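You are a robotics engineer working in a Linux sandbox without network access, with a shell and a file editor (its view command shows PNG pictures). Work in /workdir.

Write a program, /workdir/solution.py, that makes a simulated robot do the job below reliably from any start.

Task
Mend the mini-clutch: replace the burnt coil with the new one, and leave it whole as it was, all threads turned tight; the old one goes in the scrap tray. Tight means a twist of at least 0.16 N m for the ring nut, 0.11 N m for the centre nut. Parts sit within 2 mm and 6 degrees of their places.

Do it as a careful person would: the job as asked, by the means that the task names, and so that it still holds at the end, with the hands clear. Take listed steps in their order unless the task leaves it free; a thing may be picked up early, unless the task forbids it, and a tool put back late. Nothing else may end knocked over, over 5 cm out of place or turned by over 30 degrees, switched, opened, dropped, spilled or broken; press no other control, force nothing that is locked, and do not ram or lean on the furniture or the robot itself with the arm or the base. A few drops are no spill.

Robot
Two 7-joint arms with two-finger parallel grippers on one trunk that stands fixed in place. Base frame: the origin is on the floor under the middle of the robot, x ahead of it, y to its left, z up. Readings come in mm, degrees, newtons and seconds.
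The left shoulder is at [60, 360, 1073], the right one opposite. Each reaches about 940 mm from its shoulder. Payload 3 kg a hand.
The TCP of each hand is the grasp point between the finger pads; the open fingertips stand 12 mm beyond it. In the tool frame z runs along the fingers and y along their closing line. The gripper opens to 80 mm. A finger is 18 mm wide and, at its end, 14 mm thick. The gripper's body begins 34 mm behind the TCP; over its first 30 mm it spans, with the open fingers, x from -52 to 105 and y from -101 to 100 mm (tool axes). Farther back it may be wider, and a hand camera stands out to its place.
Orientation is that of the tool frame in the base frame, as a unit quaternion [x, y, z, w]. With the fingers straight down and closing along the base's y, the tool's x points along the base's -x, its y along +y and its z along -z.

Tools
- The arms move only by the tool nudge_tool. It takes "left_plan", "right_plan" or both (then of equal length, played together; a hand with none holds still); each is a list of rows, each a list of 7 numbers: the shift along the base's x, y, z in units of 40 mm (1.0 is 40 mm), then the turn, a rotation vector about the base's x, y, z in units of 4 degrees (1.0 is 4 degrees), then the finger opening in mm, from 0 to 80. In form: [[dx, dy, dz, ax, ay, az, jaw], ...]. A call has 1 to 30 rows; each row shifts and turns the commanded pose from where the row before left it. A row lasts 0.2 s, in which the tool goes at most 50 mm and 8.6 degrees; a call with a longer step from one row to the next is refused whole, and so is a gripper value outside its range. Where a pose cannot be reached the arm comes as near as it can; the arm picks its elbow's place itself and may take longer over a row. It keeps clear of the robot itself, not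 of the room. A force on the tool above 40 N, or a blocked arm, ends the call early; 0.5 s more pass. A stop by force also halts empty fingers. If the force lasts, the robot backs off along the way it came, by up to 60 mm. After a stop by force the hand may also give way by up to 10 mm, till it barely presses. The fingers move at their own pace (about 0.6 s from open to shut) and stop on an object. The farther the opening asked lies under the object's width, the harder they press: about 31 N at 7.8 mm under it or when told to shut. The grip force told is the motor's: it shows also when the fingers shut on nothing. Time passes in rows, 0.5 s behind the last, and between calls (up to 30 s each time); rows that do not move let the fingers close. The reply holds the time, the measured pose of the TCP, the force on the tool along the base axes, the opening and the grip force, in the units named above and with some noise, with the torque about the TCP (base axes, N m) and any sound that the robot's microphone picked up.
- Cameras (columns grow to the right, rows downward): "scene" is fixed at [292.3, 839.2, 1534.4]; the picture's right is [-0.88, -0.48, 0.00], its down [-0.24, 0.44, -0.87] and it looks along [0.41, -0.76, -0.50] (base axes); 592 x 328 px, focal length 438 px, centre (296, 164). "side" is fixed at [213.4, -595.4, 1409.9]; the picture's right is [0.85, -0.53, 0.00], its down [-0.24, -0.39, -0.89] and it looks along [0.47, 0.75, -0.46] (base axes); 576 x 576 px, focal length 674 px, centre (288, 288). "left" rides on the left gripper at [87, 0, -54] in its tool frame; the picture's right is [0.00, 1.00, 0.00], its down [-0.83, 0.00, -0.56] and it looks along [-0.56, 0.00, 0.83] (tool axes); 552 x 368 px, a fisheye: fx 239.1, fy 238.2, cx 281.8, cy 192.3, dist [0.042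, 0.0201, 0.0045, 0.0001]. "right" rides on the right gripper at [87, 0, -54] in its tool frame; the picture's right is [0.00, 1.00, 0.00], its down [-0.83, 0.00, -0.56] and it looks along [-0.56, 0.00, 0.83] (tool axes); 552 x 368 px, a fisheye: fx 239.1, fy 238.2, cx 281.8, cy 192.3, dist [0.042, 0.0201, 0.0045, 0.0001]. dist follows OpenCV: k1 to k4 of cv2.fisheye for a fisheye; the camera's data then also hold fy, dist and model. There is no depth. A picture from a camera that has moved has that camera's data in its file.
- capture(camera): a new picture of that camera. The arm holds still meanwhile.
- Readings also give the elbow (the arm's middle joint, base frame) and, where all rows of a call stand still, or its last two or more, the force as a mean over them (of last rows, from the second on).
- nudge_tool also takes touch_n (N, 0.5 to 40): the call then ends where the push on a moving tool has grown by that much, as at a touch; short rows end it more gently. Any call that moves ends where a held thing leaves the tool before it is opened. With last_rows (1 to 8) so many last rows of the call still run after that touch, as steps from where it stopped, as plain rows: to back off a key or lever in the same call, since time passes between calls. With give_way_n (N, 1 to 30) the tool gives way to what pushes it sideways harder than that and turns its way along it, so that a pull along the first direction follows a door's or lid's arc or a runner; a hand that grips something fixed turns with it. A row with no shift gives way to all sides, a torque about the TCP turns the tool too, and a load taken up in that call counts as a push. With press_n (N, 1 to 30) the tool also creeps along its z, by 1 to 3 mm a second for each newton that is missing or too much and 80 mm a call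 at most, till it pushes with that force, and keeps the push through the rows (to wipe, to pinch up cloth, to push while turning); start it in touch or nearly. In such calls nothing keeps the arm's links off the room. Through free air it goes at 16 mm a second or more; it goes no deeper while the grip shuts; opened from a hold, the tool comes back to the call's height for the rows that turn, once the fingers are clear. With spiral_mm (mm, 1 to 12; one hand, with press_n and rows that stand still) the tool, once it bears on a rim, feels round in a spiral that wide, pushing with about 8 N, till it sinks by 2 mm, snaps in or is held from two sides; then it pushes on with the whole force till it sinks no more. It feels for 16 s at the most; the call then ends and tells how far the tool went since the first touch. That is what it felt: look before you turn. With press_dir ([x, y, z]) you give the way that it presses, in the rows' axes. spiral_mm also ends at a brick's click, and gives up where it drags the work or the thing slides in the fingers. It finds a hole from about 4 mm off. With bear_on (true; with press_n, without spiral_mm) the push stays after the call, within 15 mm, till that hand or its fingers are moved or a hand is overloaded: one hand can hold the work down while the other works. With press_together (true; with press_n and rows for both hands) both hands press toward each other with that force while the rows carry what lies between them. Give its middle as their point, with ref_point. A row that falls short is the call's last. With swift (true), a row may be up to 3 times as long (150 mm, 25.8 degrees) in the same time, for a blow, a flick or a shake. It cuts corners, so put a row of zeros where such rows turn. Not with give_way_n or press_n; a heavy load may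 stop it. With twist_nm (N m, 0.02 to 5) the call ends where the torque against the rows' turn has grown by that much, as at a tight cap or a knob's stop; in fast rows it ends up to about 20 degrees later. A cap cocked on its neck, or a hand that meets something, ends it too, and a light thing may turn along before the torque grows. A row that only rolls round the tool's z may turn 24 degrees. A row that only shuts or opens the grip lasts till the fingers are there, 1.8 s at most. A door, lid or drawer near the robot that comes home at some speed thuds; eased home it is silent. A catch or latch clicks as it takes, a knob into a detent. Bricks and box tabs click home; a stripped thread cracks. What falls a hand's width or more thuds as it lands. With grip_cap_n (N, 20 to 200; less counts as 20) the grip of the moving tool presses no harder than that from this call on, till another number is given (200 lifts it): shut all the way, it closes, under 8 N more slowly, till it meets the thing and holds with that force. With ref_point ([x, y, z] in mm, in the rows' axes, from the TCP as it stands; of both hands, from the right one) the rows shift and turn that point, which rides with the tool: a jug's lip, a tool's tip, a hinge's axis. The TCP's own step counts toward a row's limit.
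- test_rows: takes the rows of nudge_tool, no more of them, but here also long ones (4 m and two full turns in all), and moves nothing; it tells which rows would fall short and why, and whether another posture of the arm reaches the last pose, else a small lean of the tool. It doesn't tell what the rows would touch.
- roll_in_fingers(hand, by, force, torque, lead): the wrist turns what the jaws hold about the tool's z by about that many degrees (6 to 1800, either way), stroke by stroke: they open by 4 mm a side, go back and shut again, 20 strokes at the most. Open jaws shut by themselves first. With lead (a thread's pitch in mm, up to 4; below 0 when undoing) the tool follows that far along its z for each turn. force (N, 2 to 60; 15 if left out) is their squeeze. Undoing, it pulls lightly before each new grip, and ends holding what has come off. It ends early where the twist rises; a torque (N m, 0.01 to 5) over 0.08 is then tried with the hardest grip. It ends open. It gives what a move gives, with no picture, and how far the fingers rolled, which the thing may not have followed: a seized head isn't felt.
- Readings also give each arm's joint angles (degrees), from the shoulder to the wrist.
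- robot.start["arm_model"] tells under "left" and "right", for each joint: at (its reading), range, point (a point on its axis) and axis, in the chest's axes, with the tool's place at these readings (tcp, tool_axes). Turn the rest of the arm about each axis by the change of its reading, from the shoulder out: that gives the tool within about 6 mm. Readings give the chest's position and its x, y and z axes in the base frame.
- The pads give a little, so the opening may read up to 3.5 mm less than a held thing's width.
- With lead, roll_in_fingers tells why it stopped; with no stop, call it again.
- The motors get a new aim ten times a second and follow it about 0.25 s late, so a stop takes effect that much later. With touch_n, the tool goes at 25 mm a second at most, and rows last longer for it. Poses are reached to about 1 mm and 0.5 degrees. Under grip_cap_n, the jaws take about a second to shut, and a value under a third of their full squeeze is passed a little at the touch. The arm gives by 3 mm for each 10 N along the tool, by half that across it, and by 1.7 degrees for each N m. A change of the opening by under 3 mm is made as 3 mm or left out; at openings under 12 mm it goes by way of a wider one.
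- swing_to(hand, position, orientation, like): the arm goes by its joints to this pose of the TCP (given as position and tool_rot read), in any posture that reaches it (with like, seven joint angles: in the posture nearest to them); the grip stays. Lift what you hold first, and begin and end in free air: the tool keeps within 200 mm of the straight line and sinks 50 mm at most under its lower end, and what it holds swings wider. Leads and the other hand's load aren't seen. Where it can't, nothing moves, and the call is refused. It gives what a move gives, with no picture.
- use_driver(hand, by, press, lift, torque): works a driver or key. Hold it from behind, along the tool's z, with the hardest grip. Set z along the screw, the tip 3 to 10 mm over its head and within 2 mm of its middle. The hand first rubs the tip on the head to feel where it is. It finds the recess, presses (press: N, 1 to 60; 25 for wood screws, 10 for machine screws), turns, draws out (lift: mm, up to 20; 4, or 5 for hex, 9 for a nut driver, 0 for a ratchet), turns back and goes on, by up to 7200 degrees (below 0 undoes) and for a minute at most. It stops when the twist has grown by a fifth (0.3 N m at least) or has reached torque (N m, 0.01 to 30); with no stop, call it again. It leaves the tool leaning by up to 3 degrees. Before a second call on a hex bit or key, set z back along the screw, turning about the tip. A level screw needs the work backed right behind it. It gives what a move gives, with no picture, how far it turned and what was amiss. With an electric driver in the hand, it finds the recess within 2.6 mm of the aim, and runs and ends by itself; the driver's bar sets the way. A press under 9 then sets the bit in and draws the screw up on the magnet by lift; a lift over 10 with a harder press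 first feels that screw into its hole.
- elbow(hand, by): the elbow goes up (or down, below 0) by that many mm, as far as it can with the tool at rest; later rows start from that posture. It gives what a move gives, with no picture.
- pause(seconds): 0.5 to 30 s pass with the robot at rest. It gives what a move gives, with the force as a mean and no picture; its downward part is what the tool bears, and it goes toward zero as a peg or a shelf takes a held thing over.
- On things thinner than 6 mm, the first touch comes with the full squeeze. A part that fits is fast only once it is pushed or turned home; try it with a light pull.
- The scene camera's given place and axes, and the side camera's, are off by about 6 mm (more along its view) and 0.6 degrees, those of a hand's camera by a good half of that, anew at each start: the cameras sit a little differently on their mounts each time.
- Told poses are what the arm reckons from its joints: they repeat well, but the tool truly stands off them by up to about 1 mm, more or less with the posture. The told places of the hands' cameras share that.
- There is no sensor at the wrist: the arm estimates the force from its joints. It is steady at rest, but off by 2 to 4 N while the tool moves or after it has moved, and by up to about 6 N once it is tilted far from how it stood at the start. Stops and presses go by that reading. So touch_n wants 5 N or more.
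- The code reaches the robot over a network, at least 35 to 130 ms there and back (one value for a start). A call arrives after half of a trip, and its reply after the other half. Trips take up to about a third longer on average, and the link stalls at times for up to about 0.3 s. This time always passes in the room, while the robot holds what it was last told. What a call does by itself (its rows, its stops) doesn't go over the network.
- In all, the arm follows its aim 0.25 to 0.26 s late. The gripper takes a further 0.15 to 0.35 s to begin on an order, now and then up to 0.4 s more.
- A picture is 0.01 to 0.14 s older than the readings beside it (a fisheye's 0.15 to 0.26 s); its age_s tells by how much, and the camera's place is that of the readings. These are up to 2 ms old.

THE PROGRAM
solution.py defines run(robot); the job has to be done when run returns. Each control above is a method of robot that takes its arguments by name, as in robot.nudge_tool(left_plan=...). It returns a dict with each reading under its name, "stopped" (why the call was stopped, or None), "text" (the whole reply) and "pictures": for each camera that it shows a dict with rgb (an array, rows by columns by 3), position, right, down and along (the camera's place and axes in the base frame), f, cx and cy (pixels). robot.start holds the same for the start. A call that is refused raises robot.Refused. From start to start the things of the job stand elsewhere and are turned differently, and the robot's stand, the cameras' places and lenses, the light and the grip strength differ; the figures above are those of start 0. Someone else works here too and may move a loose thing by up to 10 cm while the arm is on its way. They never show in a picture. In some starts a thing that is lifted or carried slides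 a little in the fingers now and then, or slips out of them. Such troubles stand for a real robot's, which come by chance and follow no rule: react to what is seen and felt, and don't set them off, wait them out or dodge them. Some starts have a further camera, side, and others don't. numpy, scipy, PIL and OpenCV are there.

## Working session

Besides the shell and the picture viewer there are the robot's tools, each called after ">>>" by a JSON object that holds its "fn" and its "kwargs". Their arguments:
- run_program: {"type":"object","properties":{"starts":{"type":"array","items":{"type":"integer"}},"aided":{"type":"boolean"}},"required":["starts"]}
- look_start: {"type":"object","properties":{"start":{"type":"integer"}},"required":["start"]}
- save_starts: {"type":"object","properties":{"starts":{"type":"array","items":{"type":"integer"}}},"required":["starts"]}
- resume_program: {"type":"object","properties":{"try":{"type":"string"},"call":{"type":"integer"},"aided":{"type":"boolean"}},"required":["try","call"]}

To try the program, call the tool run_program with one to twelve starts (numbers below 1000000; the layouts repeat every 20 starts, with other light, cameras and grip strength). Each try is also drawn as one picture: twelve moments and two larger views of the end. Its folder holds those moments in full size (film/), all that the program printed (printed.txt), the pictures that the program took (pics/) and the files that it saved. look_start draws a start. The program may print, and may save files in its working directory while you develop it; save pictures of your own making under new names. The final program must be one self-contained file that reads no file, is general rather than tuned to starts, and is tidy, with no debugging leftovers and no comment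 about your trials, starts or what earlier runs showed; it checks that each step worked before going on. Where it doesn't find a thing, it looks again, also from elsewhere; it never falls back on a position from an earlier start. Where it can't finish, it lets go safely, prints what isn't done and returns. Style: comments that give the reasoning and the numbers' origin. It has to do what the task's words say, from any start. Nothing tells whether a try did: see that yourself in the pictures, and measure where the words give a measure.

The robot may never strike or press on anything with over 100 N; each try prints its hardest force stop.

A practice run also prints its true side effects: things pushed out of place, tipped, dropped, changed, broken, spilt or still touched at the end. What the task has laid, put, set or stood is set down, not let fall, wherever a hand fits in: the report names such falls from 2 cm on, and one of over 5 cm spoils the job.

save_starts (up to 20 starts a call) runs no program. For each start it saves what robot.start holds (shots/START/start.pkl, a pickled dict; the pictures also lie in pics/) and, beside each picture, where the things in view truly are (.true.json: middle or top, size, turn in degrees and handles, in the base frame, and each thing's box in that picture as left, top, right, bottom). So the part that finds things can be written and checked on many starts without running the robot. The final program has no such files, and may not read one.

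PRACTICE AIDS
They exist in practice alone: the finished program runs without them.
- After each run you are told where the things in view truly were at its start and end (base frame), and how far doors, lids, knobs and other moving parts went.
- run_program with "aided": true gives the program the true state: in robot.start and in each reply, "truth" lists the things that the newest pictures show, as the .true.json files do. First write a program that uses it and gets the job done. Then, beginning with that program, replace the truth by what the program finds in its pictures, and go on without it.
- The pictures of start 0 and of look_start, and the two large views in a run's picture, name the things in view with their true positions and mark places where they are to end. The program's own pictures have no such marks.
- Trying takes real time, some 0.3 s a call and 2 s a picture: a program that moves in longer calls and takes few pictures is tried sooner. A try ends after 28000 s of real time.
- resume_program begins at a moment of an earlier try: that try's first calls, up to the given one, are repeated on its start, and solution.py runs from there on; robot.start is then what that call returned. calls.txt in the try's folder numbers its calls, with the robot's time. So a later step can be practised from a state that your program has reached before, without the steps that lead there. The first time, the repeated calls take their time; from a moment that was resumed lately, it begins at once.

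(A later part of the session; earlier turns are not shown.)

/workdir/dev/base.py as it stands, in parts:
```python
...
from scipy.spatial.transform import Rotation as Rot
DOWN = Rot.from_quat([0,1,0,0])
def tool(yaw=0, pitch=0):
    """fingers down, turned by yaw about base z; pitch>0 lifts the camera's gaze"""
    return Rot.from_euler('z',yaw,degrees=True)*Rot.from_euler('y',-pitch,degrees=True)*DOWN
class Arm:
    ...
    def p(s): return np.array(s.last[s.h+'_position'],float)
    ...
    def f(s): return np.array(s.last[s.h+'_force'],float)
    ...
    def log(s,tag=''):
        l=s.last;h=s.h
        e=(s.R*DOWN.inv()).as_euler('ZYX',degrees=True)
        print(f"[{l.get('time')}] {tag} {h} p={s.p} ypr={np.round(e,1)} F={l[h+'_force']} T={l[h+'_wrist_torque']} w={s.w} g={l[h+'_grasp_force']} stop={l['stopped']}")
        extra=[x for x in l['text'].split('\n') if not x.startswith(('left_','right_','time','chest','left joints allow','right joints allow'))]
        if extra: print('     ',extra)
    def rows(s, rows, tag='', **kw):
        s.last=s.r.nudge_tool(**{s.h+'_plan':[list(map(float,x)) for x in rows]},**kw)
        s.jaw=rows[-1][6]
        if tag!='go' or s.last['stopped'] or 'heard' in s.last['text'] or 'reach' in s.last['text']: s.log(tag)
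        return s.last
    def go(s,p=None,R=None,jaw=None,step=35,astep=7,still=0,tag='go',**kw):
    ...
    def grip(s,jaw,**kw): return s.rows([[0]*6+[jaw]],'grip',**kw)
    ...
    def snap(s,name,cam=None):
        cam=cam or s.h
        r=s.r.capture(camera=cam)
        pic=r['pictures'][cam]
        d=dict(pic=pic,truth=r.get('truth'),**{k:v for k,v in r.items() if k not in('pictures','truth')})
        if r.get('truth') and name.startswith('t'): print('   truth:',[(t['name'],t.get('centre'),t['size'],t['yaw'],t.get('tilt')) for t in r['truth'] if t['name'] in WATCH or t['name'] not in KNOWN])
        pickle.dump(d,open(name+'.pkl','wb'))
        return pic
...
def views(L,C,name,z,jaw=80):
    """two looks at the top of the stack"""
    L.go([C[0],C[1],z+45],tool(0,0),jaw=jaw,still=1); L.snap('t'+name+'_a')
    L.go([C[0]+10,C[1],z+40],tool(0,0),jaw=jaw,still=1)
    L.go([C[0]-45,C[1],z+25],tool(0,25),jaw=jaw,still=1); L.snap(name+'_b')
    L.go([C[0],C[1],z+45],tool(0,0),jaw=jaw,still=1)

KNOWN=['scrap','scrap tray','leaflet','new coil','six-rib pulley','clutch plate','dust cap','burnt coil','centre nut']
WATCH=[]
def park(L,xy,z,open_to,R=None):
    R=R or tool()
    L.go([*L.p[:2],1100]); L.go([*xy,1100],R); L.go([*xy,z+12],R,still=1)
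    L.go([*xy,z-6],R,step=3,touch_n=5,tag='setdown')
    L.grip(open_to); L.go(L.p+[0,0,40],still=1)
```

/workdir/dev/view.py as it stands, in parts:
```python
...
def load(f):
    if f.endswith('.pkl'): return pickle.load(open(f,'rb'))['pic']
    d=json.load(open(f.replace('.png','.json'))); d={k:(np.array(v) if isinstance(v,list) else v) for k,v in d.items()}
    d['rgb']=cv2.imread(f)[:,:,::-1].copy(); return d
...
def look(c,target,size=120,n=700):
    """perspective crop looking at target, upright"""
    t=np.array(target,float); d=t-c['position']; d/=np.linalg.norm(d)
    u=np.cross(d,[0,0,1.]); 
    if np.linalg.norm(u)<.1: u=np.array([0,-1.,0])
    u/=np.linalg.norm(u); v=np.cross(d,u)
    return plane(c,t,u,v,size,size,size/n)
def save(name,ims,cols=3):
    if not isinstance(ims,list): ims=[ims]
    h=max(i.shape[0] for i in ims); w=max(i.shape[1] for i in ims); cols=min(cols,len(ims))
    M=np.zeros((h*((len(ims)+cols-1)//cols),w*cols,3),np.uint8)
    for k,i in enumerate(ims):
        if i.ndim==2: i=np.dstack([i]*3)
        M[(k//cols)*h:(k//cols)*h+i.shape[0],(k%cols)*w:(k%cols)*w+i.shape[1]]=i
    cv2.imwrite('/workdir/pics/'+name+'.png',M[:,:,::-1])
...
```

View /workdir/pics/a.png

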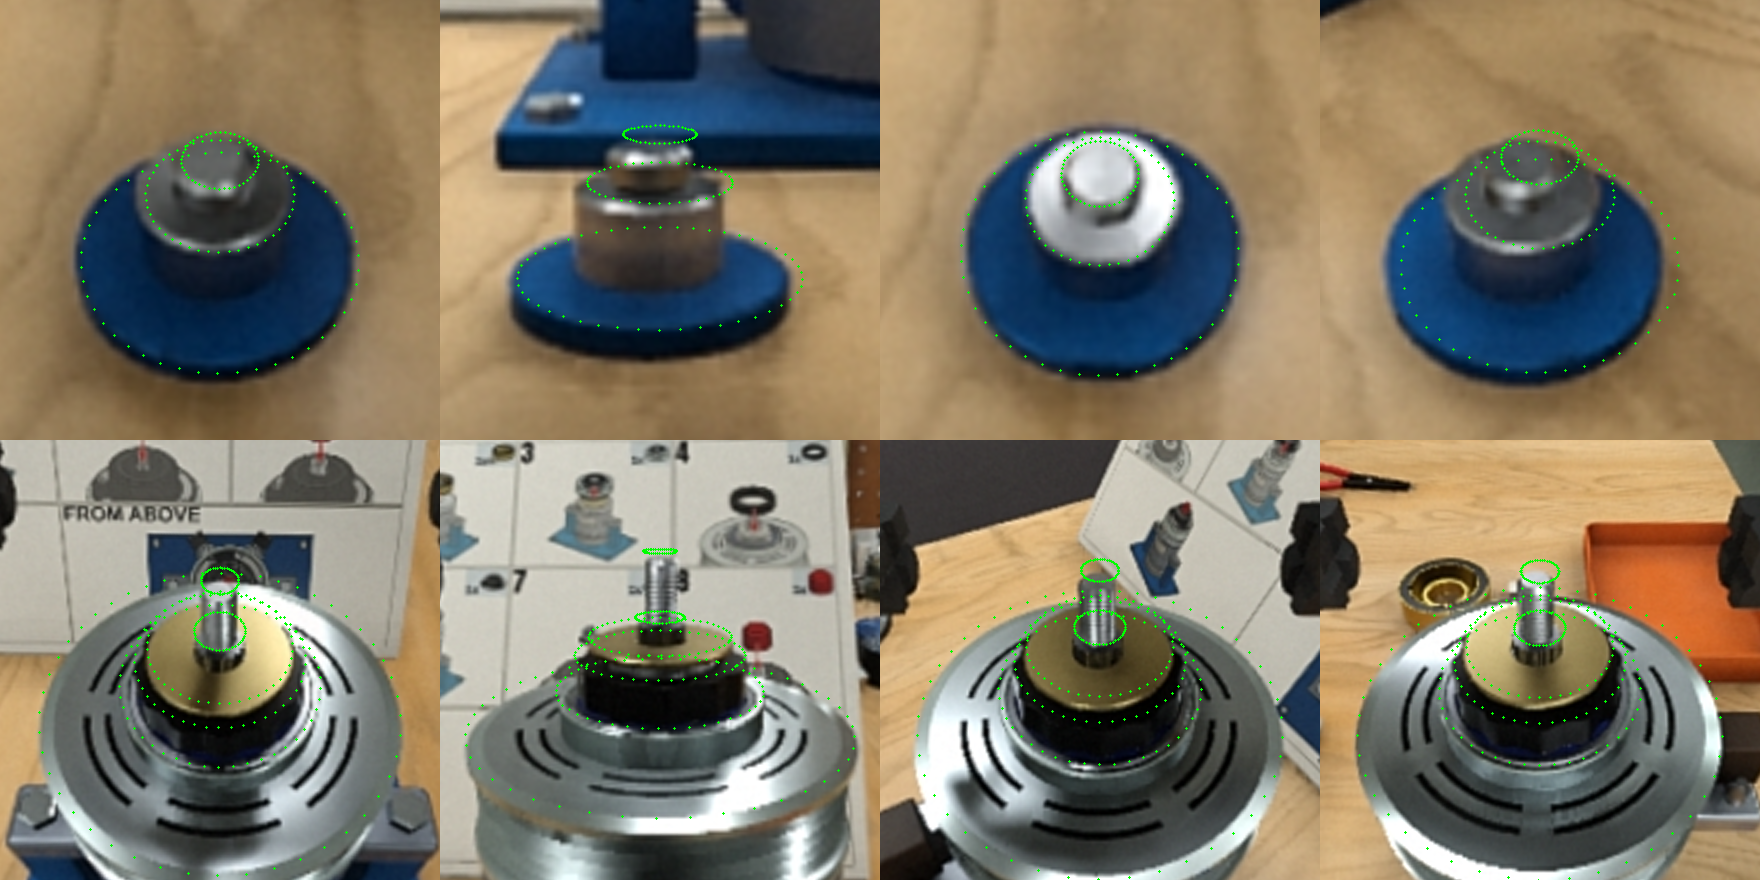

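```bash
cd /workdir; python3 - <<'EOF'
s=open('dev/base.py').read()
s=s.replace("stop={l['stopped']}","stop={(l['stopped'] or '')[:75]}")
s=s.replace("('left_','right_','time','chest','left joints allow'","('stopped','left_','right_','time','chest','left joints allow'")
s=s.replace("'burnt coil','centre nut']","'burnt coil','centre nut','gap shim','ring nut']")
open('dev/base.py','w').write(s)
EOF
cat > dev/e7.py <<'EOF'
def run(robot):
    L=Arm(robot,'left'); C=np.array([720,90.]); L.jaw=50
    WATCH[:]=['gap shim','ring nut']
    P=np.array([592,155.5])
    L.go([*C,1045],tool(),still=1)
    L.go([*C,1030.5],tool(),still=2,step=5,touch_n=6,tag='down')
    L.grip(0,grip_cap_n=20); L.snap('tshimgrip')
    L.go(L.p+[0,0,30],step=3,touch_n=8,tag='lift'); L.snap('tshimup')
    L.go([*C,1100]); L.go([*P,1100]); L.go([*P,880],still=1); L.snap('tshimpeg0')
    L.go([*P,860],step=2,touch_n=5,tag='set'); L.snap('tshimpeg1')
    L.grip(50); L.go(L.p+[0,0,30],still=1); L.snap('tshimpeg2')
    L.go([*P,1100]); L.go([*C,1100]); views(L,C,'ring',1020)
    L.go([*C,1040],jaw=55,still=1)
    L.go([*C,1021.5],tool(),still=2,step=5,touch_n=6,tag='down')
    L.go(R=tool(-200),astep=20)
    L.go(R=tool(-100),astep=20) if False else None
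EOF
python3 - <<'EOF'
s=open('/workdir/dev/e7.py').read()
s=s[:s.index("    L.go(R=tool(-200)")]
s+='''    L.rows([[0,0,0,0,0,-5,55]]*10,'back')
    for i in range(8):
        L.grip(0,grip_cap_n=30)
        L.rows([[0,0,0,0,0,2,0]]*3,'undo0',twist_nm=0.8)
        L.rows([[0,0,1.25/360*18/40,0,0,4.5,0]]*14,'undo',twist_nm=0.8)
        L.rows([[0,0,2/40,0,0,0,0]]+[[0]*7]*2,'pull')
        L.snap(f'tring{i}')
        if L.f[2]>-2: break
        L.rows([[0,0,-2/40,0,0,0,0]]); L.grip(52)
        L.rows([[0,0,0,0,0,-5.75,52]]*12,'back')
'''
open('/workdir/dev/e7.py','w').write(s)
EOF
cat dev/base.py dev/e7.py > solution.py; tail -1 runs/008_start2/calls.txt
```

```text
121 323.5 s nudge_tool
```

>>> {"fn": "resume_program", "kwargs": {"try": "runs/008_start2", "call": 121, "aided": true}}

```text
start 2: the program ran to its end; ended at 445 s after 87 calls; force stops 0; side effects: cl ring nut is still touched; picture: runs/009_start2/film.png
truly, at the start (base frame, mm): new coil middle [783.0, -143.0, 852.0], turned -87.0 degrees; six-rib pulley middle [720.0, 90.0, 992.0], turned -90.0 degrees; clutch plate middle [720.0, 90.0, 1013.0], turned -90.0 degrees; dust cap middle [720.0, 90.0, 1036.0], turned -90.0 degrees; burnt coil middle [705.0, 90.0, 982.0], turned -90.0 degrees; scrap top [615.0, -140.0, 844.0], turned -90.0 degrees; scrap tray middle [615.0, -140.0, 855.0], turned -90.0 degrees; leaflet middle [961.0, 188.0, 973.0], turned -90.0 degrees
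truly, at the end (base frame, mm): new coil middle [783.0, -143.0, 852.0], turned -87.0 degrees; six-rib pulley middle [720.0, 90.0, 992.0], turned -90.0 degrees; gap shim middle [591.0, 156.0, 860.0], turned -91.0 degrees; clutch plate middle [640.0, 380.0, 853.0], turned -90.0 degrees; ring nut middle [720.0, 90.0, 1024.0], turned -42.0 degrees; centre nut middle [641.0, 270.0, 845.0], turned -120.0 degrees; dust cap middle [561.0, 280.0, 849.0], turned -90.0 degrees; burnt coil middle [705.0, 90.0, 982.0], turned -90.0 degrees; scrap top [615.0, -140.0, 844.0], turned -90.0 degrees; leaflet middle [961.0, 188.0, 973.0], turned -90.0 degrees; scrap tray middle [615.0, -140.0, 855.0], turned -90.0 degrees
8.8 stop=
[419.8] undo left p=[ 720.    89.9 1029.9] ypr=[76.  -0.2 -0.1] F=[1.2, -1.0, 0.3] T=[0.01, 0.11, -0.08] w=41.0 g=28.8 stop=
[421.0] pull left p=[ 720.    89.9 1029.9] ypr=[76.  -0.2 -0.1] F=[0.6, -1.5, -5.0] T=[0.03, 0.12, -0.06] w=41.0 g=29.2 stop=
   truth: [('gap shim', [591.0, 156.0, 860.0], [35.0, 35.0, 2.0], -91.0, 25), ('ring nut', [720.0, 90.0, 1020.0], [42.0, 42.0, 9.0], 126.0, 0)]
[421.8]  left p=[ 720.    89.9 1029.9] ypr=[76.  -0.2 -0.1] F=[0.0, -1.3, -1.2] T=[0.04, 0.17, -0.07] w=41.0 g=28.5 stop=
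[423.0] grip left p=[ 720.    89.9 1030. ] ypr=[76.  -0.2 -0.1] F=[0.7, -1.3, 0.0] T=[0.0, 0.13, -0.1] w=52.0 g=0.1 stop=
[425.9] back left p=[ 720.7   90.4 1030.5] ypr=[ 1.598e+02 -3.000e-01  1.000e-01] F=[0.7, -0.1, -1.3] T=[-0.16, -0.03, -0.03] w=52.0 g=0.1 stop=
[427.3] grip left p=[ 720.6   90.2 1030.1] ypr=[160.   -0.2   0. ] F=[0.6, -0.7, -0.4] T=[-0.12, 0.01, -0.02] w=41.0 g=28.9 stop=
[428.5] undo0 left p=[ 720.6   90.4 1030.2] ypr=[-175.6   -0.2   -0. ] F=[0.8, -0.1, 0.2] T=[-0.08, 0.03, 0.04] w=41.0 g=29.2 stop=
[431.9] undo left p=[ 720.1   89.8 1031.5] ypr=[76.  -0.2  0.1] F=[0.2, 1.1, 0.7] T=[-0.2, -0.08, 0.01] w=41.0 g=29.0 stop=
[433.0] pull left p=[ 720.2   89.8 1031.5] ypr=[75.9 -0.1 -0.1] F=[-0.3, 0.4, -4.7] T=[-0.2, -0.11, 0.06] w=41.0 g=29.0 stop=
   truth: [('gap shim', [591.0, 156.0, 860.0], [35.0, 35.0, 2.0], -91.0, 25), ('ring nut', [720.0, 90.0, 1021.0], [42.0, 42.0, 9.0], 42.0, 0)]
[433.9]  left p=[ 720.2   89.8 1031.5] ypr=[75.9 -0.1 -0.1] F=[-1.0, 0.6, -1.0] T=[-0.18, -0.07, 0.07] w=41.0 g=28.5 stop=
[434.9] grip left p=[ 720.2   89.8 1031.7] ypr=[75.9 -0.1 -0.1] F=[-0.3, 0.3, 0.1] T=[-0.17, -0.05, 0.02] w=52.0 g=0.2 stop=
[437.8] back left p=[ 720.2   90.4 1031.1] ypr=[159.9  -0.2   0.2] F=[-0.2, 1.1, 1.0] T=[-0.13, 0.0, 0.02] w=52.0 g=0.0 stop=
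[439.0] grip left p=[ 720.4   90.3 1031.7] ypr=[ 1.6e+02 -1.0e-01  1.0e-01] F=[0.1, 1.6, 1.6] T=[-0.05, 0.01, 0.07] w=40.8 g=28.5 stop=
[440.2] undo0 left p=[ 720.4   90.4 1031.8] ypr=[-1.756e+02 -1.000e-01 -0.000e+00] F=[0.2, -0.6, 0.3] T=[0.04, -0.12, -0.05] w=40.8 g=28.4 stop=
[443.7] undo left p=[ 720.1   89.7 1032.7] ypr=[76.  -0.2  0. ] F=[-1.0, 1.2, 1.2] T=[-0.09, -0.1, 0.16] w=40.8 g=27.7 stop=
[444.8] pull left p=[ 720.2   90.  1034.6] ypr=[76.1 -0.2  0. ] F=[-0.6, 0.6, -0.8] T=[-0.09, -0.05, 0.09] w=40.8 g=28.1 stop=
   truth: [('gap shim', [591.0, 156.0, 860.0], [35.0, 35.0, 2.0], -91.0, 25), ('ring nut', [720.0, 90.0, 1024.0], [42.0, 42.0, 9.0], -42.0, 0)]
```

```bash
cd /workdir; head -32 runs/009_start2/printed.txt | cut -c1-190; python3 - <<'EOF'
import sys; sys.path.insert(0,'/workdir/dev')
from view import *
d='/workdir/runs/009_start2/'
ims=[look(load(d+'tshimgrip.pkl'),[720,90,1022],80,440),look(load(d+'tshimup.pkl'),[720,90,1050],80,440)]
ims+=[look(load(d+n+'.pkl'),[592,155,860],80,440) for n in('tshimpeg0','tshimpeg1','tshimpeg2')]
ims+=[look(load(d+n+'.pkl'),[720,90,1020],80,440) for n in('tring_a','ring_b','tring7')]
save('a',ims,4)
EOF
```

```text
[326.2] down left p=[ 720.7   90.1 1030. ] ypr=[0.2 0.  0. ] F=[-0.2, 0.3, 1.1] T=[-0.23, 0.17, 0.2] w=50.5 g=0.1 stop=
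[328.0] grip left p=[ 720.7   90.3 1030.1] ypr=[0.2 0.  0. ] F=[-0.3, 0.3, 1.0] T=[-0.23, 0.16, 0.19] w=34.0 g=18.0 stop=
   truth: [('gap shim', [720.0, 90.0, 1021.0], [35.0, 35.0, 2.0], -90.0, 0), ('ring nut', [720.0, 90.0, 1013.0], [42.0, 42.0, 9.0], -90.0, 0)]
[330.7] lift left p=[ 720.7   89.9 1060. ] ypr=[0.2 0.  0. ] F=[-1.1, -0.1, -1.0] T=[-0.05, 0.08, 0.04] w=34.0 g=17.4 stop=
   truth: [('gap shim', [720.0, 90.0, 1051.0], [35.0, 35.0, 2.0], -90.0, 0), ('ring nut', [720.0, 90.0, 1013.0], [42.0, 42.0, 9.0], -90.0, 0)]
   truth: [('gap shim', [592.0, 155.0, 870.0], [35.0, 35.0, 2.0], -90.0, 0), ('ring nut', [720.0, 90.0, 1013.0], [42.0, 42.0, 9.0], -90.0, 0)]
[337.7] set left p=[592.6 155.6 869.1] ypr=[0.2 0.  0. ] F=[0.8, -0.8, 1.7] T=[-0.08, 0.12, 0.11] w=34.0 g=17.8 stop=stopped in row 8 (left hand): the force on the tool changed by as much as
   truth: [('gap shim', [592.0, 155.0, 861.0], [35.0, 35.0, 2.0], -90.0, 23), ('ring nut', [720.0, 90.0, 1013.0], [42.0, 42.0, 9.0], -90.0, 0)]
[339.0] grip left p=[592.6 155.6 869.2] ypr=[0.2 0.  0. ] F=[0.7, -0.9, 2.0] T=[-0.09, 0.11, 0.11] w=50.0 g=0.1 stop=
   truth: [('gap shim', [591.0, 156.0, 860.0], [35.0, 35.0, 2.0], -91.0, 25), ('ring nut', [720.0, 90.0, 1013.0], [42.0, 42.0, 9.0], -90.0, 0)]
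   truth: [('gap shim', [591.0, 156.0, 860.0], [35.0, 35.0, 2.0], -91.0, 25), ('ring nut', [720.0, 90.0, 1013.0], [42.0, 42.0, 9.0], -90.0, 0)]
[351.5] down left p=[ 719.8   89.7 1021.4] ypr=[0.3 0.1 0. ] F=[0.1, 0.6, 0.4] T=[-0.09, -0.17, -0.04] w=56.5 g=0.2 stop=
[354.1] back left p=[ 720.    89.9 1020.8] ypr=[159.9  -0.2  -0.3] F=[0.1, -0.6, 0.8] T=[-0.1, -0.09, -0.07] w=56.5 g=0.1 stop=
[355.7] grip left p=[ 720.2   90.4 1021.9] ypr=[ 1.6e+02 -1.0e-01  0.0e+00] F=[-0.1, 0.5, 0.9] T=[-0.15, -0.03, -0.02] w=41.0 g=27.1 stop=
[356.8] undo0 left p=[ 720.2   90.4 1022. ] ypr=[-1.759e+02 -1.000e-01 -0.000e+00] F=[1.4, -0.1, -0.3] T=[-0.06, 0.23, -0.06] w=41.0 g=27.8 stop=
[360.2] undo left p=[ 720.    90.2 1022.9] ypr=[76.4 -0.2  0.1] F=[1.0, -1.2, 0.8] T=[0.17, 0.03, 0.03] w=41.0 g=27.6 stop=
[361.4] pull left p=[ 720.    90.2 1022.9] ypr=[76.2 -0.2  0.1] F=[1.0, -1.4, -4.0] T=[0.17, 0.0, 0.04] w=41.0 g=27.7 stop=
   truth: [('gap shim', [591.0, 156.0, 860.0], [35.0, 35.0, 2.0], -91.0, 25), ('ring nut', [720.0, 90.0, 1014.0], [42.0, 42.0, 9.0], -174.0, 0)]
[362.2]  left p=[ 720.    90.2 1022.9] ypr=[76.2 -0.2  0.1] F=[0.5, -1.2, -0.6] T=[0.19, 0.04, 0.03] w=41.0 g=27.7 stop=
[363.2] grip left p=[ 720.    90.2 1023.1] ypr=[76.2 -0.2  0.1] F=[1.0, -1.0, 0.6] T=[0.16, 0.01, 0.01] w=52.0 g=0.1 stop=
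[366.1] back left p=[ 720.1   90.8 1022.7] ypr=[160.   -0.2   0. ] F=[-1.1, -0.1, -0.1] T=[0.04, -0.12, 0.1] w=52.0 g=0.0 stop=
[367.5] grip left p=[ 720.5   90.2 1022.9] ypr=[160.2  -0.2   0.2] F=[-1.3, -0.4, -0.1] T=[0.03, -0.15, 0.12] w=41.0 g=29.1 stop=
[368.7] undo0 left p=[ 720.5   90.4 1023. ] ypr=[-1.759e+02 -2.000e-01  1.000e-01] F=[0.3, 1.6, 0.6] T=[-0.09, 0.02, -0.13] w=41.0 g=28.9 stop=
[372.2] undo left p=[ 719.7   90.  1024. ] ypr=[76.1 -0.1  0.2] F=[1.4, 1.1, -0.1] T=[-0.25, 0.03, 0.05] w=41.0 g=29.1 stop=
[373.3] pull left p=[ 719.7   90.  1024. ] ypr=[76.1 -0.1  0.2] F=[0.6, 0.8, -5.0] T=[-0.26, 0.01, 0.1] w=41.0 g=28.7 stop=
   truth: [('gap shim', [591.0, 156.0, 860.0], [35.0, 35.0, 2.0], -91.0, 25), ('ring nut', [720.0, 90.0, 1015.0], [42.0, 42.0, 9.0], 102.0, 0)]
[374.2]  left p=[ 719.7   90.  1024. ] ypr=[76.1 -0.1  0.2] F=[-0.3, 1.0, -1.7] T=[-0.24, 0.06, 0.12] w=41.0 g=28.7 stop=
[375.4] grip left p=[ 719.8   89.9 1024.4] ypr=[76.1 -0.1  0.2] F=[0.6, 0.5, -0.1] T=[-0.24, 0.02, 0.09] w=52.0 g=0.1 stop=
[378.3] back left p=[ 719.4   90.  1024.1] ypr=[ 1.598e+02 -1.000e-01 -1.000e-01] F=[-0.8, -0.4, -0.7] T=[-0.22, -0.18, 0.03] w=52.0 g=0.1 stop=
[379.5] grip left p=[ 719.6   90.5 1024.1] ypr=[160.2  -0.3  -0.2] F=[-3.9, 1.7, -0.8] T=[-0.19, -0.2, -0.08] w=41.0 g=28.6 stop=
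[380.6] undo0 left p=[ 719.6   90.4 1024.2] ypr=[-1.756e+02 -1.000e-01 -2.000e-01] F=[-3.6, 1.8, 2.2] T=[-0.07, -0.2, -0.09] w=41.0 g=28.3 stop=
[384.0] undo left p=[ 720.1   90.5 1025.5] ypr=[76.4 -0.1 -0.2] F=[1.0, 0.9, 0.5] T=[-0.08, 0.26, 0.08] w=41.0 g=28.8 stop=
```

View /workdir/pics/a.png

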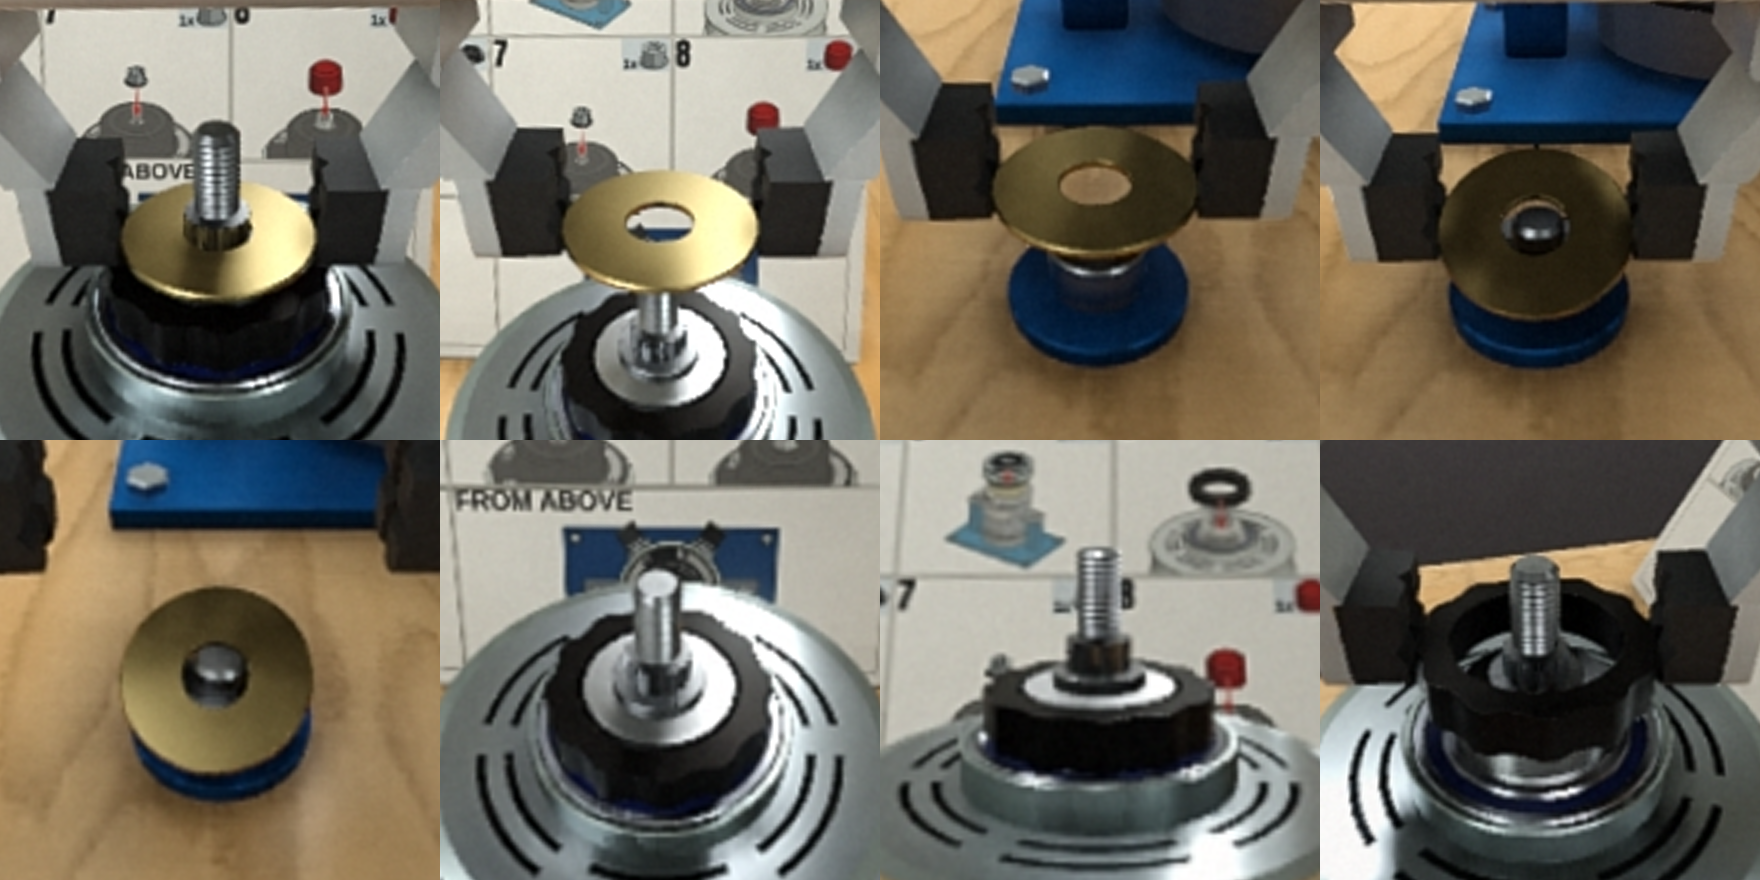

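```bash
cd /workdir; python3 - <<'EOF'
s=open('dev/base.py').read()
s=s.replace("DOWN = Rot","np.set_printoptions(suppress=True)\nDOWN = Rot",1)
open('dev/base.py','w').write(s)
EOF
cat > dev/e8.py <<'EOF'
def run(robot):
    L=Arm(robot,'left'); C=np.array([720,90.]); L.jaw=0
    WATCH[:]=['six-rib pulley','ring nut']
    L.go(L.p+[0,0,35],step=5); L.go(R=tool()); L.snap('tringheld')
    park(L,[730,C[1]+180],840+15.5,55); L.snap('tringpark')
    L.go([*L.p[:2],1100]); L.go([*C,1100])
    views(L,C,'pul',1015)
    L.go([*C,1035],jaw=66,still=1)
    L.go([*C,1013],tool(),still=2,step=5,touch_n=6,tag='down')
    L.grip(0,grip_cap_n=60); L.snap('tpulgrip')
    for i in range(5):
        L.rows([[0,0,2/40,0,0,0,0]]+[[0]*7]*3,'pull')
        if abs(L.f[2])>25: return
    L.go(L.p+[0,0,75],step=5,touch_n=15,tag='lift'); L.snap('tpulup')
    park(L,[760,C[1]+280],840+38,68); L.snap('tpulpark')
    WATCH[:]=['burnt coil']
    L.go([*L.p[:2],1100]); L.go([*C,1100],jaw=80)
    views(L,C,'coil',1015)
    L.go([*C,1020],tool(),still=1); L.snap('coil_c')
    L.go([*C,995],tool(),still=2,step=5,touch_n=6,tag='down')
    L.grip(0,grip_cap_n=40); L.snap('tcoilgrip')
    for i in range(5):
        L.rows([[0,0,2/40,0,0,0,0]]+[[0]*7]*3,'pull')
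        if abs(L.f[2])>25: return
    L.go(L.p+[0,0,75],step=5,touch_n=15,tag='lift'); L.snap('tcoilup')
    L.go([615,-140,1080]); L.go([615,-140,900],still=1); L.snap('tcoiltray0')
    L.go([615,-140,860],step=3,touch_n=5,tag='set'); L.grip(80); L.go(L.p+[0,0,60]); L.snap('tcoiltray1')
    L.go([*L.p[:2],1100]); L.go([*C,1100],jaw=80)
    views(L,C,'bare',1010)
EOF
cat dev/base.py dev/e8.py > solution.py; tail -1 runs/009_start2/calls.txt
```

```text
208 444.9 s capture
```

>>> {"fn": "resume_program", "kwargs": {"try": "runs/009_start2", "call": 208, "aided": true}}

```text
start 2: the program ran to its end; ended at 528 s after 71 calls; force stops 2, the hardest at 49 N; side effects: none; picture: runs/010_start2/film.png
truly, at the start (base frame, mm): new coil middle [783.0, -143.0, 852.0], turned -87.0 degrees; six-rib pulley middle [720.0, 90.0, 992.0], turned -90.0 degrees; clutch plate middle [720.0, 90.0, 1013.0], turned -90.0 degrees; dust cap middle [720.0, 90.0, 1036.0], turned -90.0 degrees; burnt coil middle [705.0, 90.0, 982.0], turned -90.0 degrees; scrap top [615.0, -140.0, 844.0], turned -90.0 degrees; scrap tray middle [615.0, -140.0, 855.0], turned -90.0 degrees; leaflet middle [961.0, 188.0, 973.0], turned -90.0 degrees
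truly, at the end (base frame, mm): new coil middle [783.0, -143.0, 852.0], turned -87.0 degrees; six-rib pulley middle [760.0, 369.0, 856.0], turned -90.0 degrees; gap shim middle [591.0, 156.0, 860.0], turned -91.0 degrees; clutch plate middle [640.0, 380.0, 853.0], turned -90.0 degrees; ring nut middle [730.0, 271.0, 845.0], turned -118.0 degrees; centre nut middle [641.0, 270.0, 845.0], turned -120.0 degrees; dust cap middle [561.0, 280.0, 849.0], turned -90.0 degrees; burnt coil middle [705.0, 90.0, 982.0], turned -90.0 degrees; scrap top [615.0, -140.0, 844.0], turned -90.0 degrees; leaflet middle [961.0, 188.0, 973.0], turned -90.0 degrees; scrap tray middle [615.0, -140.0, 855.0], turned -90.0 degrees
.0, 103.0, 24.0], -90.0, 0)]
[505.2] down left p=[ 720.2   90.2 1007.7] ypr=[ 0.1  0.  -0.1] F=[-0.2, 0.6, 0.8] T=[-0.12, 0.04, -0.04] w=79.8 g=0.0 stop=stopped in row 5 (left hand): the force on the tool changed by as much as w
[506.8] grip left p=[ 720.2   90.3 1007.7] ypr=[ 0.1  0.  -0.1] F=[-0.4, 0.8, 0.4] T=[-0.15, 0.07, -0.05] w=29.5 g=36.6 stop=
   truth: [('burnt coil', [705.0, 90.0, 982.0], [73.0, 103.0, 24.0], -90.0, 0)]
[508.2] pull left p=[ 720.2   90.3 1007.7] ypr=[ 0.1  0.  -0.1] F=[-0.6, 0.5, -5.0] T=[-0.17, -0.02, -0.05] w=29.5 g=37.4 stop=
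[509.6] pull left p=[ 720.2   90.3 1007.7] ypr=[ 0.1  0.  -0.1] F=[-1.1, 0.3, -10.8] T=[-0.09, 0.01, -0.02] w=29.5 g=36.6 stop=
[510.9] pull left p=[ 720.2   90.3 1007.7] ypr=[ 0.1  0.  -0.1] F=[-1.7, 0.3, -16.7] T=[-0.07, 0.05, -0.03] w=29.5 g=37.2 stop=
[512.5] pull left p=[ 720.2   90.3 1007.7] ypr=[ 0.1  0.1 -0.1] F=[-2.2, 0.2, -20.9] T=[-0.12, 0.03, -0.04] w=29.5 g=37.0 stop=
[513.9] pull left p=[ 720.2   90.3 1007.7] ypr=[ 0.1  0.1 -0.1] F=[-2.4, 0.0, -24.7] T=[-0.15, -0.06, -0.05] w=29.5 g=37.1 stop=
[515.1] lift left p=[ 720.2   90.3 1007.8] ypr=[0.1 0.1 0. ] F=[-0.1, 0.2, -3.0] T=[0.0, -0.09, 0.04] w=29.5 g=37.4 stop=stopped in row 4 (left hand): the force on the tool changed by as much as w
   truth: [('burnt coil', [705.0, 90.0, 982.0], [73.0, 103.0, 24.0], -90.0, 0)]
[516.2] go left p=[ 720.2   90.3 1007.8] ypr=[0.1 0.  0. ] F=[-0.4, 3.2, -0.8] T=[-0.21, -0.04, 0.03] w=29.5 g=36.7 stop=stopped in row 3 (left hand): the force on the tool passed its limit at 49 
      ['stops so far: 1, the hardest at 49 N']
[517.2] go left p=[ 720.1   90.3 1007.8] ypr=[ 0.2 -0.6  0.2] F=[0.0, 3.4, 0.4] T=[-0.02, 0.17, -0.08] w=29.5 g=37.0 stop=stopped in row 3 (left hand): the force on the tool passed its limit at 49 
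      ['stops so far: 2, the hardest at 49 N']
   truth: [('burnt coil', [705.0, 90.0, 982.0], [73.0, 103.0, 24.0], -90.0, 0)]
[518.3] set left p=[ 720.1   90.3 1007.8] ypr=[ 0.2 -0.6  0.2] F=[-1.7, 2.0, 0.5] T=[-0.08, 0.23, -0.1] w=29.5 g=37.0 stop=stopped in row 2 (left hand): the force on the tool changed by as much as w
      ['stops so far: 2, the hardest at 49 N']
[519.7] grip left p=[ 720.2   89.5 1008.9] ypr=[ 0.3 -0.6  0.5] F=[0.5, -0.2, 0.1] T=[-0.04, 0.14, -0.15] w=80.0 g=0.1 stop=
      ['stops so far: 2, the hardest at 49 N']
   truth: [('burnt coil', [705.0, 90.0, 982.0], [73.0, 103.0, 24.0], -90.0, 0)]
   truth: [('burnt coil', [705.0, 90.0, 982.0], [73.0, 103.0, 24.0], -90.0, 0)]
```

```bash
cd /workdir; head -19 runs/010_start2/printed.txt | cut -c1-190; grep -n capture runs/010_start2/calls.txt | tail -12 | tr '\n' ';'; python3 - <<'EOF'
import sys; sys.path.insert(0,'/workdir/dev')
from view import *
d='/workdir/runs/010_start2/'
ims=[look(load(d+'tpul_a.pkl'),[720,90,1005],130,440),look(load(d+'tpulgrip.pkl'),[720,90,1005],130,440),look(load(d+'tpulup.pkl'),[720,90,1075],130,440),look(load(d+'tpulpark.pkl'),[760,370,870],130,440)]
ims+=[look(load(d+n+'.pkl'),[710,90,995],130,440) for n in('tcoil_a','coil_b','coil_c','tcoilgrip')]
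save('a',ims,4)
EOF
```

```text
   truth: [('six-rib pulley', [720.0, 90.0, 992.0], [96.0, 96.0, 33.0], -90.0, 0), ('ring nut', [720.0, 90.0, 1059.0], [42.0, 42.0, 9.0], -117.0, 0)]
[455.8] setdown left p=[730.2 271.5 860.2] ypr=[-0.2  0.3  0.1] F=[0.2, 3.7, -1.7] T=[-0.21, 0.03, 0.02] w=40.8 g=28.4 stop=stopped in row 4 (left hand): the force on the tool changed by as 
[456.8] grip left p=[729.9 271.5 860.2] ypr=[-0.1  0.3  0.1] F=[0.6, 4.5, -1.4] T=[-0.24, 0.04, -0.01] w=54.8 g=0.0 stop=
   truth: [('six-rib pulley', [720.0, 90.0, 992.0], [96.0, 96.0, 33.0], -90.0, 0), ('ring nut', [730.0, 271.0, 845.0], [42.0, 42.0, 9.0], -118.0, 0)]
   truth: [('six-rib pulley', [720.0, 90.0, 992.0], [96.0, 96.0, 33.0], -90.0, 0), ('ring nut', [730.0, 271.0, 845.0], [42.0, 42.0, 9.0], -118.0, 0)]
[470.7] down left p=[ 720.2   90.  1012.9] ypr=[-0.2 -0.1  0.2] F=[0.0, 0.6, 1.2] T=[-0.16, -0.17, -0.02] w=65.8 g=0.0 stop=
[472.4] grip left p=[ 720.1   90.1 1013. ] ypr=[ 0.2 -0.2  0.2] F=[0.8, 0.1, 0.7] T=[-0.11, -0.16, 0.0] w=50.8 g=37.1 stop=
   truth: [('six-rib pulley', [720.0, 90.0, 992.0], [96.0, 96.0, 33.0], -90.0, 0), ('ring nut', [730.0, 271.0, 845.0], [42.0, 42.0, 9.0], -118.0, 0)]
[473.8] pull left p=[ 720.1   90.2 1013. ] ypr=[ 0.2 -0.1  0.2] F=[-0.7, 0.6, -4.0] T=[-0.15, -0.2, -0.01] w=50.8 g=37.0 stop=
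[475.2] pull left p=[ 720.    90.2 1014.7] ypr=[ 0.2 -0.1  0.2] F=[0.1, 0.4, -6.7] T=[-0.13, -0.13, -0.07] w=50.8 g=37.3 stop=
[476.6] pull left p=[ 720.4   90.3 1016.5] ypr=[ 0.2 -0.1  0.2] F=[0.2, 0.2, -7.9] T=[-0.11, -0.06, -0.12] w=50.8 g=36.7 stop=
[477.9] pull left p=[ 720.5   90.1 1018.3] ypr=[ 0.2 -0.1  0.2] F=[-0.1, 1.0, -8.7] T=[-0.18, -0.06, -0.14] w=50.8 g=37.0 stop=
[479.3] pull left p=[ 720.5   90.3 1020.7] ypr=[ 0.2 -0.1  0.2] F=[-0.4, 1.4, -8.9] T=[-0.19, -0.1, -0.17] w=50.8 g=37.0 stop=
[482.9] lift left p=[ 720.5   90.  1098. ] ypr=[ 0.2 -0.1  0.2] F=[0.4, 0.3, -8.2] T=[-0.04, 0.03, -0.04] w=50.8 g=37.1 stop=
   truth: [('six-rib pulley', [720.0, 90.0, 1076.0], [96.0, 96.0, 33.0], -90.0, 0), ('ring nut', [730.0, 271.0, 845.0], [42.0, 42.0, 9.0], -118.0, 0)]
[490.2] setdown left p=[759.8 369.6 878.1] ypr=[ 0.  -0.1  0. ] F=[0.4, -0.1, -4.7] T=[0.04, 0.11, -0.03] w=50.8 g=37.1 stop=stopped in row 7 (left hand): the force on the tool changed by as
[491.4] grip left p=[759.9 369.6 878.3] ypr=[ 0.  -0.2  0. ] F=[0.3, 0.7, 0.3] T=[-0.1, 0.08, -0.15] w=67.8 g=0.0 stop=
   truth: [('six-rib pulley', [760.0, 369.0, 856.0], [96.0, 96.0, 33.0], -90.0, 0), ('ring nut', [730.0, 271.0, 845.0], [42.0, 42.0, 9.0], -118.0, 0)]
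   truth: [('burnt coil', [705.0, 90.0, 982.0], [73.0, 103.0, 24.0], -90.0, 0)]
230:230 472.4 s capture;237:237 482.9 s capture;244:244 492.7 s capture;248:248 498.1 s capture;251:251 500.8 s capture;254:254 503.5 s capture;257:257 506.8 s capture;264:264 515.2 s capture;267:267 517.3 s capture;271:271 520.7 s capture;275:275 523.5 s capture;278:278 526.1 s capture;
```

View /workdir/pics/a.png

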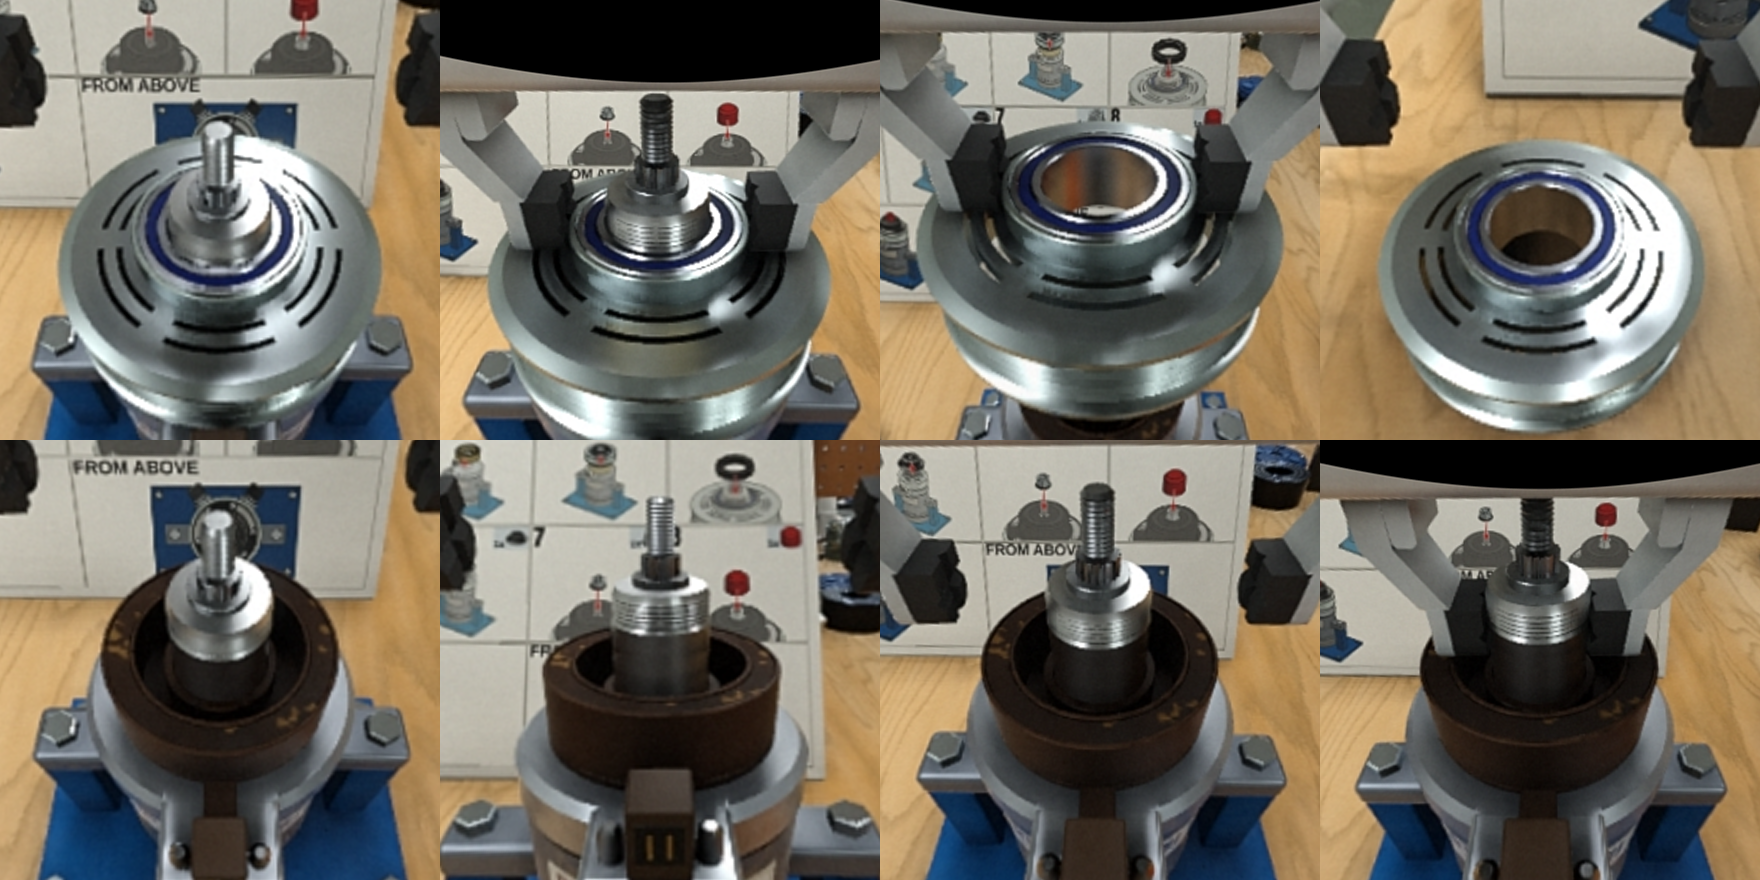

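```bash
cd /workdir; cat >> dev/base.py <<'EOF'
def lean(az,pitch,spin):
    return Rot.from_euler('z',az,degrees=True)*Rot.from_euler('y',-pitch,degrees=True)*Rot.from_euler('z',spin,degrees=True)*DOWN
def fine(L,p,R,tol=0.25,n=4):
    for i in range(n):
        L.go(p,R,still=1)
        e=np.linalg.norm(L.p-p)
        if e<tol: break
    print('   fine',i,np.round(L.p-p,2))
EOF
cat > dev/e9.py <<'EOF'
def run(robot):
    L=Arm(robot,'left'); C=np.array([720,90.]); L.jaw=80
    WATCH[:]=['burnt coil']
    L.go([*C,1090])
    L.rows([[0,0,0,0,0,-5,80]]*9,'flip')
    R=lean(-15,34,180)
    z=R.apply([0,0,1])
    G=np.array([*C,980])-12*z
    L.go(G+[0,0,90],R,still=1); L.snap('tlean0'); L.snap('leanS','side');L.snap('leanC','scene')
    print(L.last['left_joint angles'])
    fine(L,G+[0,0,35],R); L.snap('lean1')
    L.go(G,R,step=3,touch_n=6,tag='down',still=2); L.snap('lean2'); L.snap('leanS2','side')
    if L.last['stopped']: return
    L.grip(0,grip_cap_n=60); L.snap('tcoilgrip')
    for i in range(5):
        L.rows([[0,0,2/40,0,0,0,0]]+[[0]*7]*3,'pull')
        if abs(L.f[2])>20: return
    L.go(L.p+[0,0,70],step=5,touch_n=15,tag='lift'); L.snap('tcoilup')
    if L.last['stopped']: return
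    R2=lean(-25,34,180)
    L.go([615,-140,1070],R2); L.go([615,-140,890],still=1); L.snap('tcoiltray0')
    L.go([615,-140,855],step=3,touch_n=5,tag='set'); L.grip(80); L.go(L.p+[0,0,60]); L.snap('tcoiltray1')
    L.go([*L.p[:2],1080]); L.go(G+[0,0,90],R,still=1); L.snap('bare0'); L.go(G+[0,0,35],R,still=1); L.snap('bare1')
    L.go(G+[-50,0,35],R,still=1); L.snap('bare2');L.snap('bareS','side');L.go(G+[0,0,90],R,still=1)
EOF
cat dev/base.py dev/e9.py > solution.py
```

```text
(no output)
```

>>> {"fn": "resume_program", "kwargs": {"try": "runs/010_start2", "call": 248, "aided": true}}

```text
start 2: the program crashed; ended at 528 s after 26 calls; force stops 0; side effects: cl burnt coil is still touched; picture: runs/011_start2/film.png
truly, at the start (base frame, mm): new coil middle [783.0, -143.0, 852.0], turned -87.0 degrees; six-rib pulley middle [720.0, 90.0, 992.0], turned -90.0 degrees; clutch plate middle [720.0, 90.0, 1013.0], turned -90.0 degrees; dust cap middle [720.0, 90.0, 1036.0], turned -90.0 degrees; burnt coil middle [705.0, 90.0, 982.0], turned -90.0 degrees; scrap top [615.0, -140.0, 844.0], turned -90.0 degrees; scrap tray middle [615.0, -140.0, 855.0], turned -90.0 degrees; leaflet middle [961.0, 188.0, 973.0], turned -90.0 degrees
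truly, at the end (base frame, mm): new coil middle [783.0, -143.0, 852.0], turned -87.0 degrees; six-rib pulley middle [760.0, 369.0, 856.0], turned -90.0 degrees; gap shim middle [591.0, 156.0, 860.0], turned -91.0 degrees; clutch plate middle [640.0, 380.0, 853.0], turned -90.0 degrees; ring nut middle [730.0, 271.0, 845.0], turned -118.0 degrees; centre nut middle [641.0, 270.0, 845.0], turned -120.0 degrees; dust cap middle [561.0, 280.0, 849.0], turned -90.0 degrees; burnt coil middle [605.0, -141.0, 881.0], turned -100.0 degrees; scrap top [615.0, -140.0, 844.0], turned -90.0 degrees; scrap tray middle [615.0, -140.0, 855.0], turned -90.0 degrees; spare ring pliers middle [951.0, -343.0, 845.0], turned 168.0 degrees; spare ring pliers grip middle [958.0, -379.0, 845.0], turned to -0.0 degrees (shut 0.0, open 9.0)
truly, parts that move: spare ring pliers grip turns from 0 (shut) to 9 (open) degrees: -0 at the start, -0 to -0 on the way, -0 at the end
[501.3] flip left p=[ 719.7   90.1 1090.3] ypr=[179.5   0.3  -0.1] F=[-0.9, 0.0, -0.8] T=[0.05, -0.23, 0.07] w=79.8 g=0.1 stop=
   truth: [('burnt coil', [705.0, 90.0, 982.0], [73.0, 103.0, 24.0], -90.0, 0)]
[-6.5, 16.7, 30.1, 109.8, -28.2, 23.8, -152.3]
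   fine 3 [-0.82  0.06  0.25]
[511.0] down left p=[714.3  92.3 990.7] ypr=[165.1  33.9   0.2] F=[-2.6, 1.8, 0.2] T=[-0.22, -0.28, -0.17] w=79.8 g=0.0 stop=
[513.0] grip left p=[714.3  92.1 990.6] ypr=[164.8  34.1   0.1] F=[-3.8, 1.2, -0.5] T=[-0.27, -0.27, -0.08] w=72.8 g=37.1 stop=
   truth: [('burnt coil', [705.0, 90.0, 982.0], [73.0, 103.0, 24.0], -90.0, 0)]
[514.5] pull left p=[714.6  91.9 991.5] ypr=[164.7  34.    0. ] F=[-3.4, 1.7, -3.9] T=[-0.33, -0.33, -0.05] w=72.8 g=36.9 stop=
[515.8] pull left p=[714.7  92.  993.6] ypr=[164.7  34.    0. ] F=[-3.8, 1.5, -5.2] T=[-0.35, -0.26, -0.08] w=72.8 g=36.4 stop=
[517.2] pull left p=[714.5  91.9 995.8] ypr=[164.7  34.    0. ] F=[-4.1, 1.2, -5.1] T=[-0.31, -0.31, -0.1] w=72.8 g=36.6 stop=
[518.6] pull left p=[714.7  91.6 997.6] ypr=[164.7  34.    0. ] F=[-3.0, 1.6, -5.5] T=[-0.33, -0.18, -0.15] w=72.8 g=37.0 stop=
[520.0] pull left p=[714.7  91.8 999. ] ypr=[164.7  34.    0. ] F=[-3.4, 1.7, -5.6] T=[-0.32, -0.21, -0.19] w=72.8 g=36.5 stop=
[523.3] lift left p=[ 714.6   91.7 1070.3] ypr=[164.8  34.    0.2] F=[-2.9, 0.3, -4.7] T=[0.06, -0.41, 0.0] w=72.8 g=37.2 stop=
   truth: [('burnt coil', [705.0, 89.0, 1062.0], [73.0, 103.0, 24.0], -90.0, 0)]
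Traceback (most recent call last):
  File "solution.py", line 98, in run
    L.go([615,-140,1070],R2); L.go([615,-140,890],still=1); L.snap('tcoiltray0')
                                                            ~~~~~~^^^^^^^^^^^^^^
  File "solution.py", line 49, in snap
    if r.get('truth') and name.startswith('t'): print('   truth:',[(t['name'],t.get('centre'),t['size'],t['yaw'],t.get('tilt')) for t in r['truth'] if t['name'] in WATCH or t['name'] not in KNOWN])
                                                                                              ~^^^^^^^^
KeyError: 'size'
```

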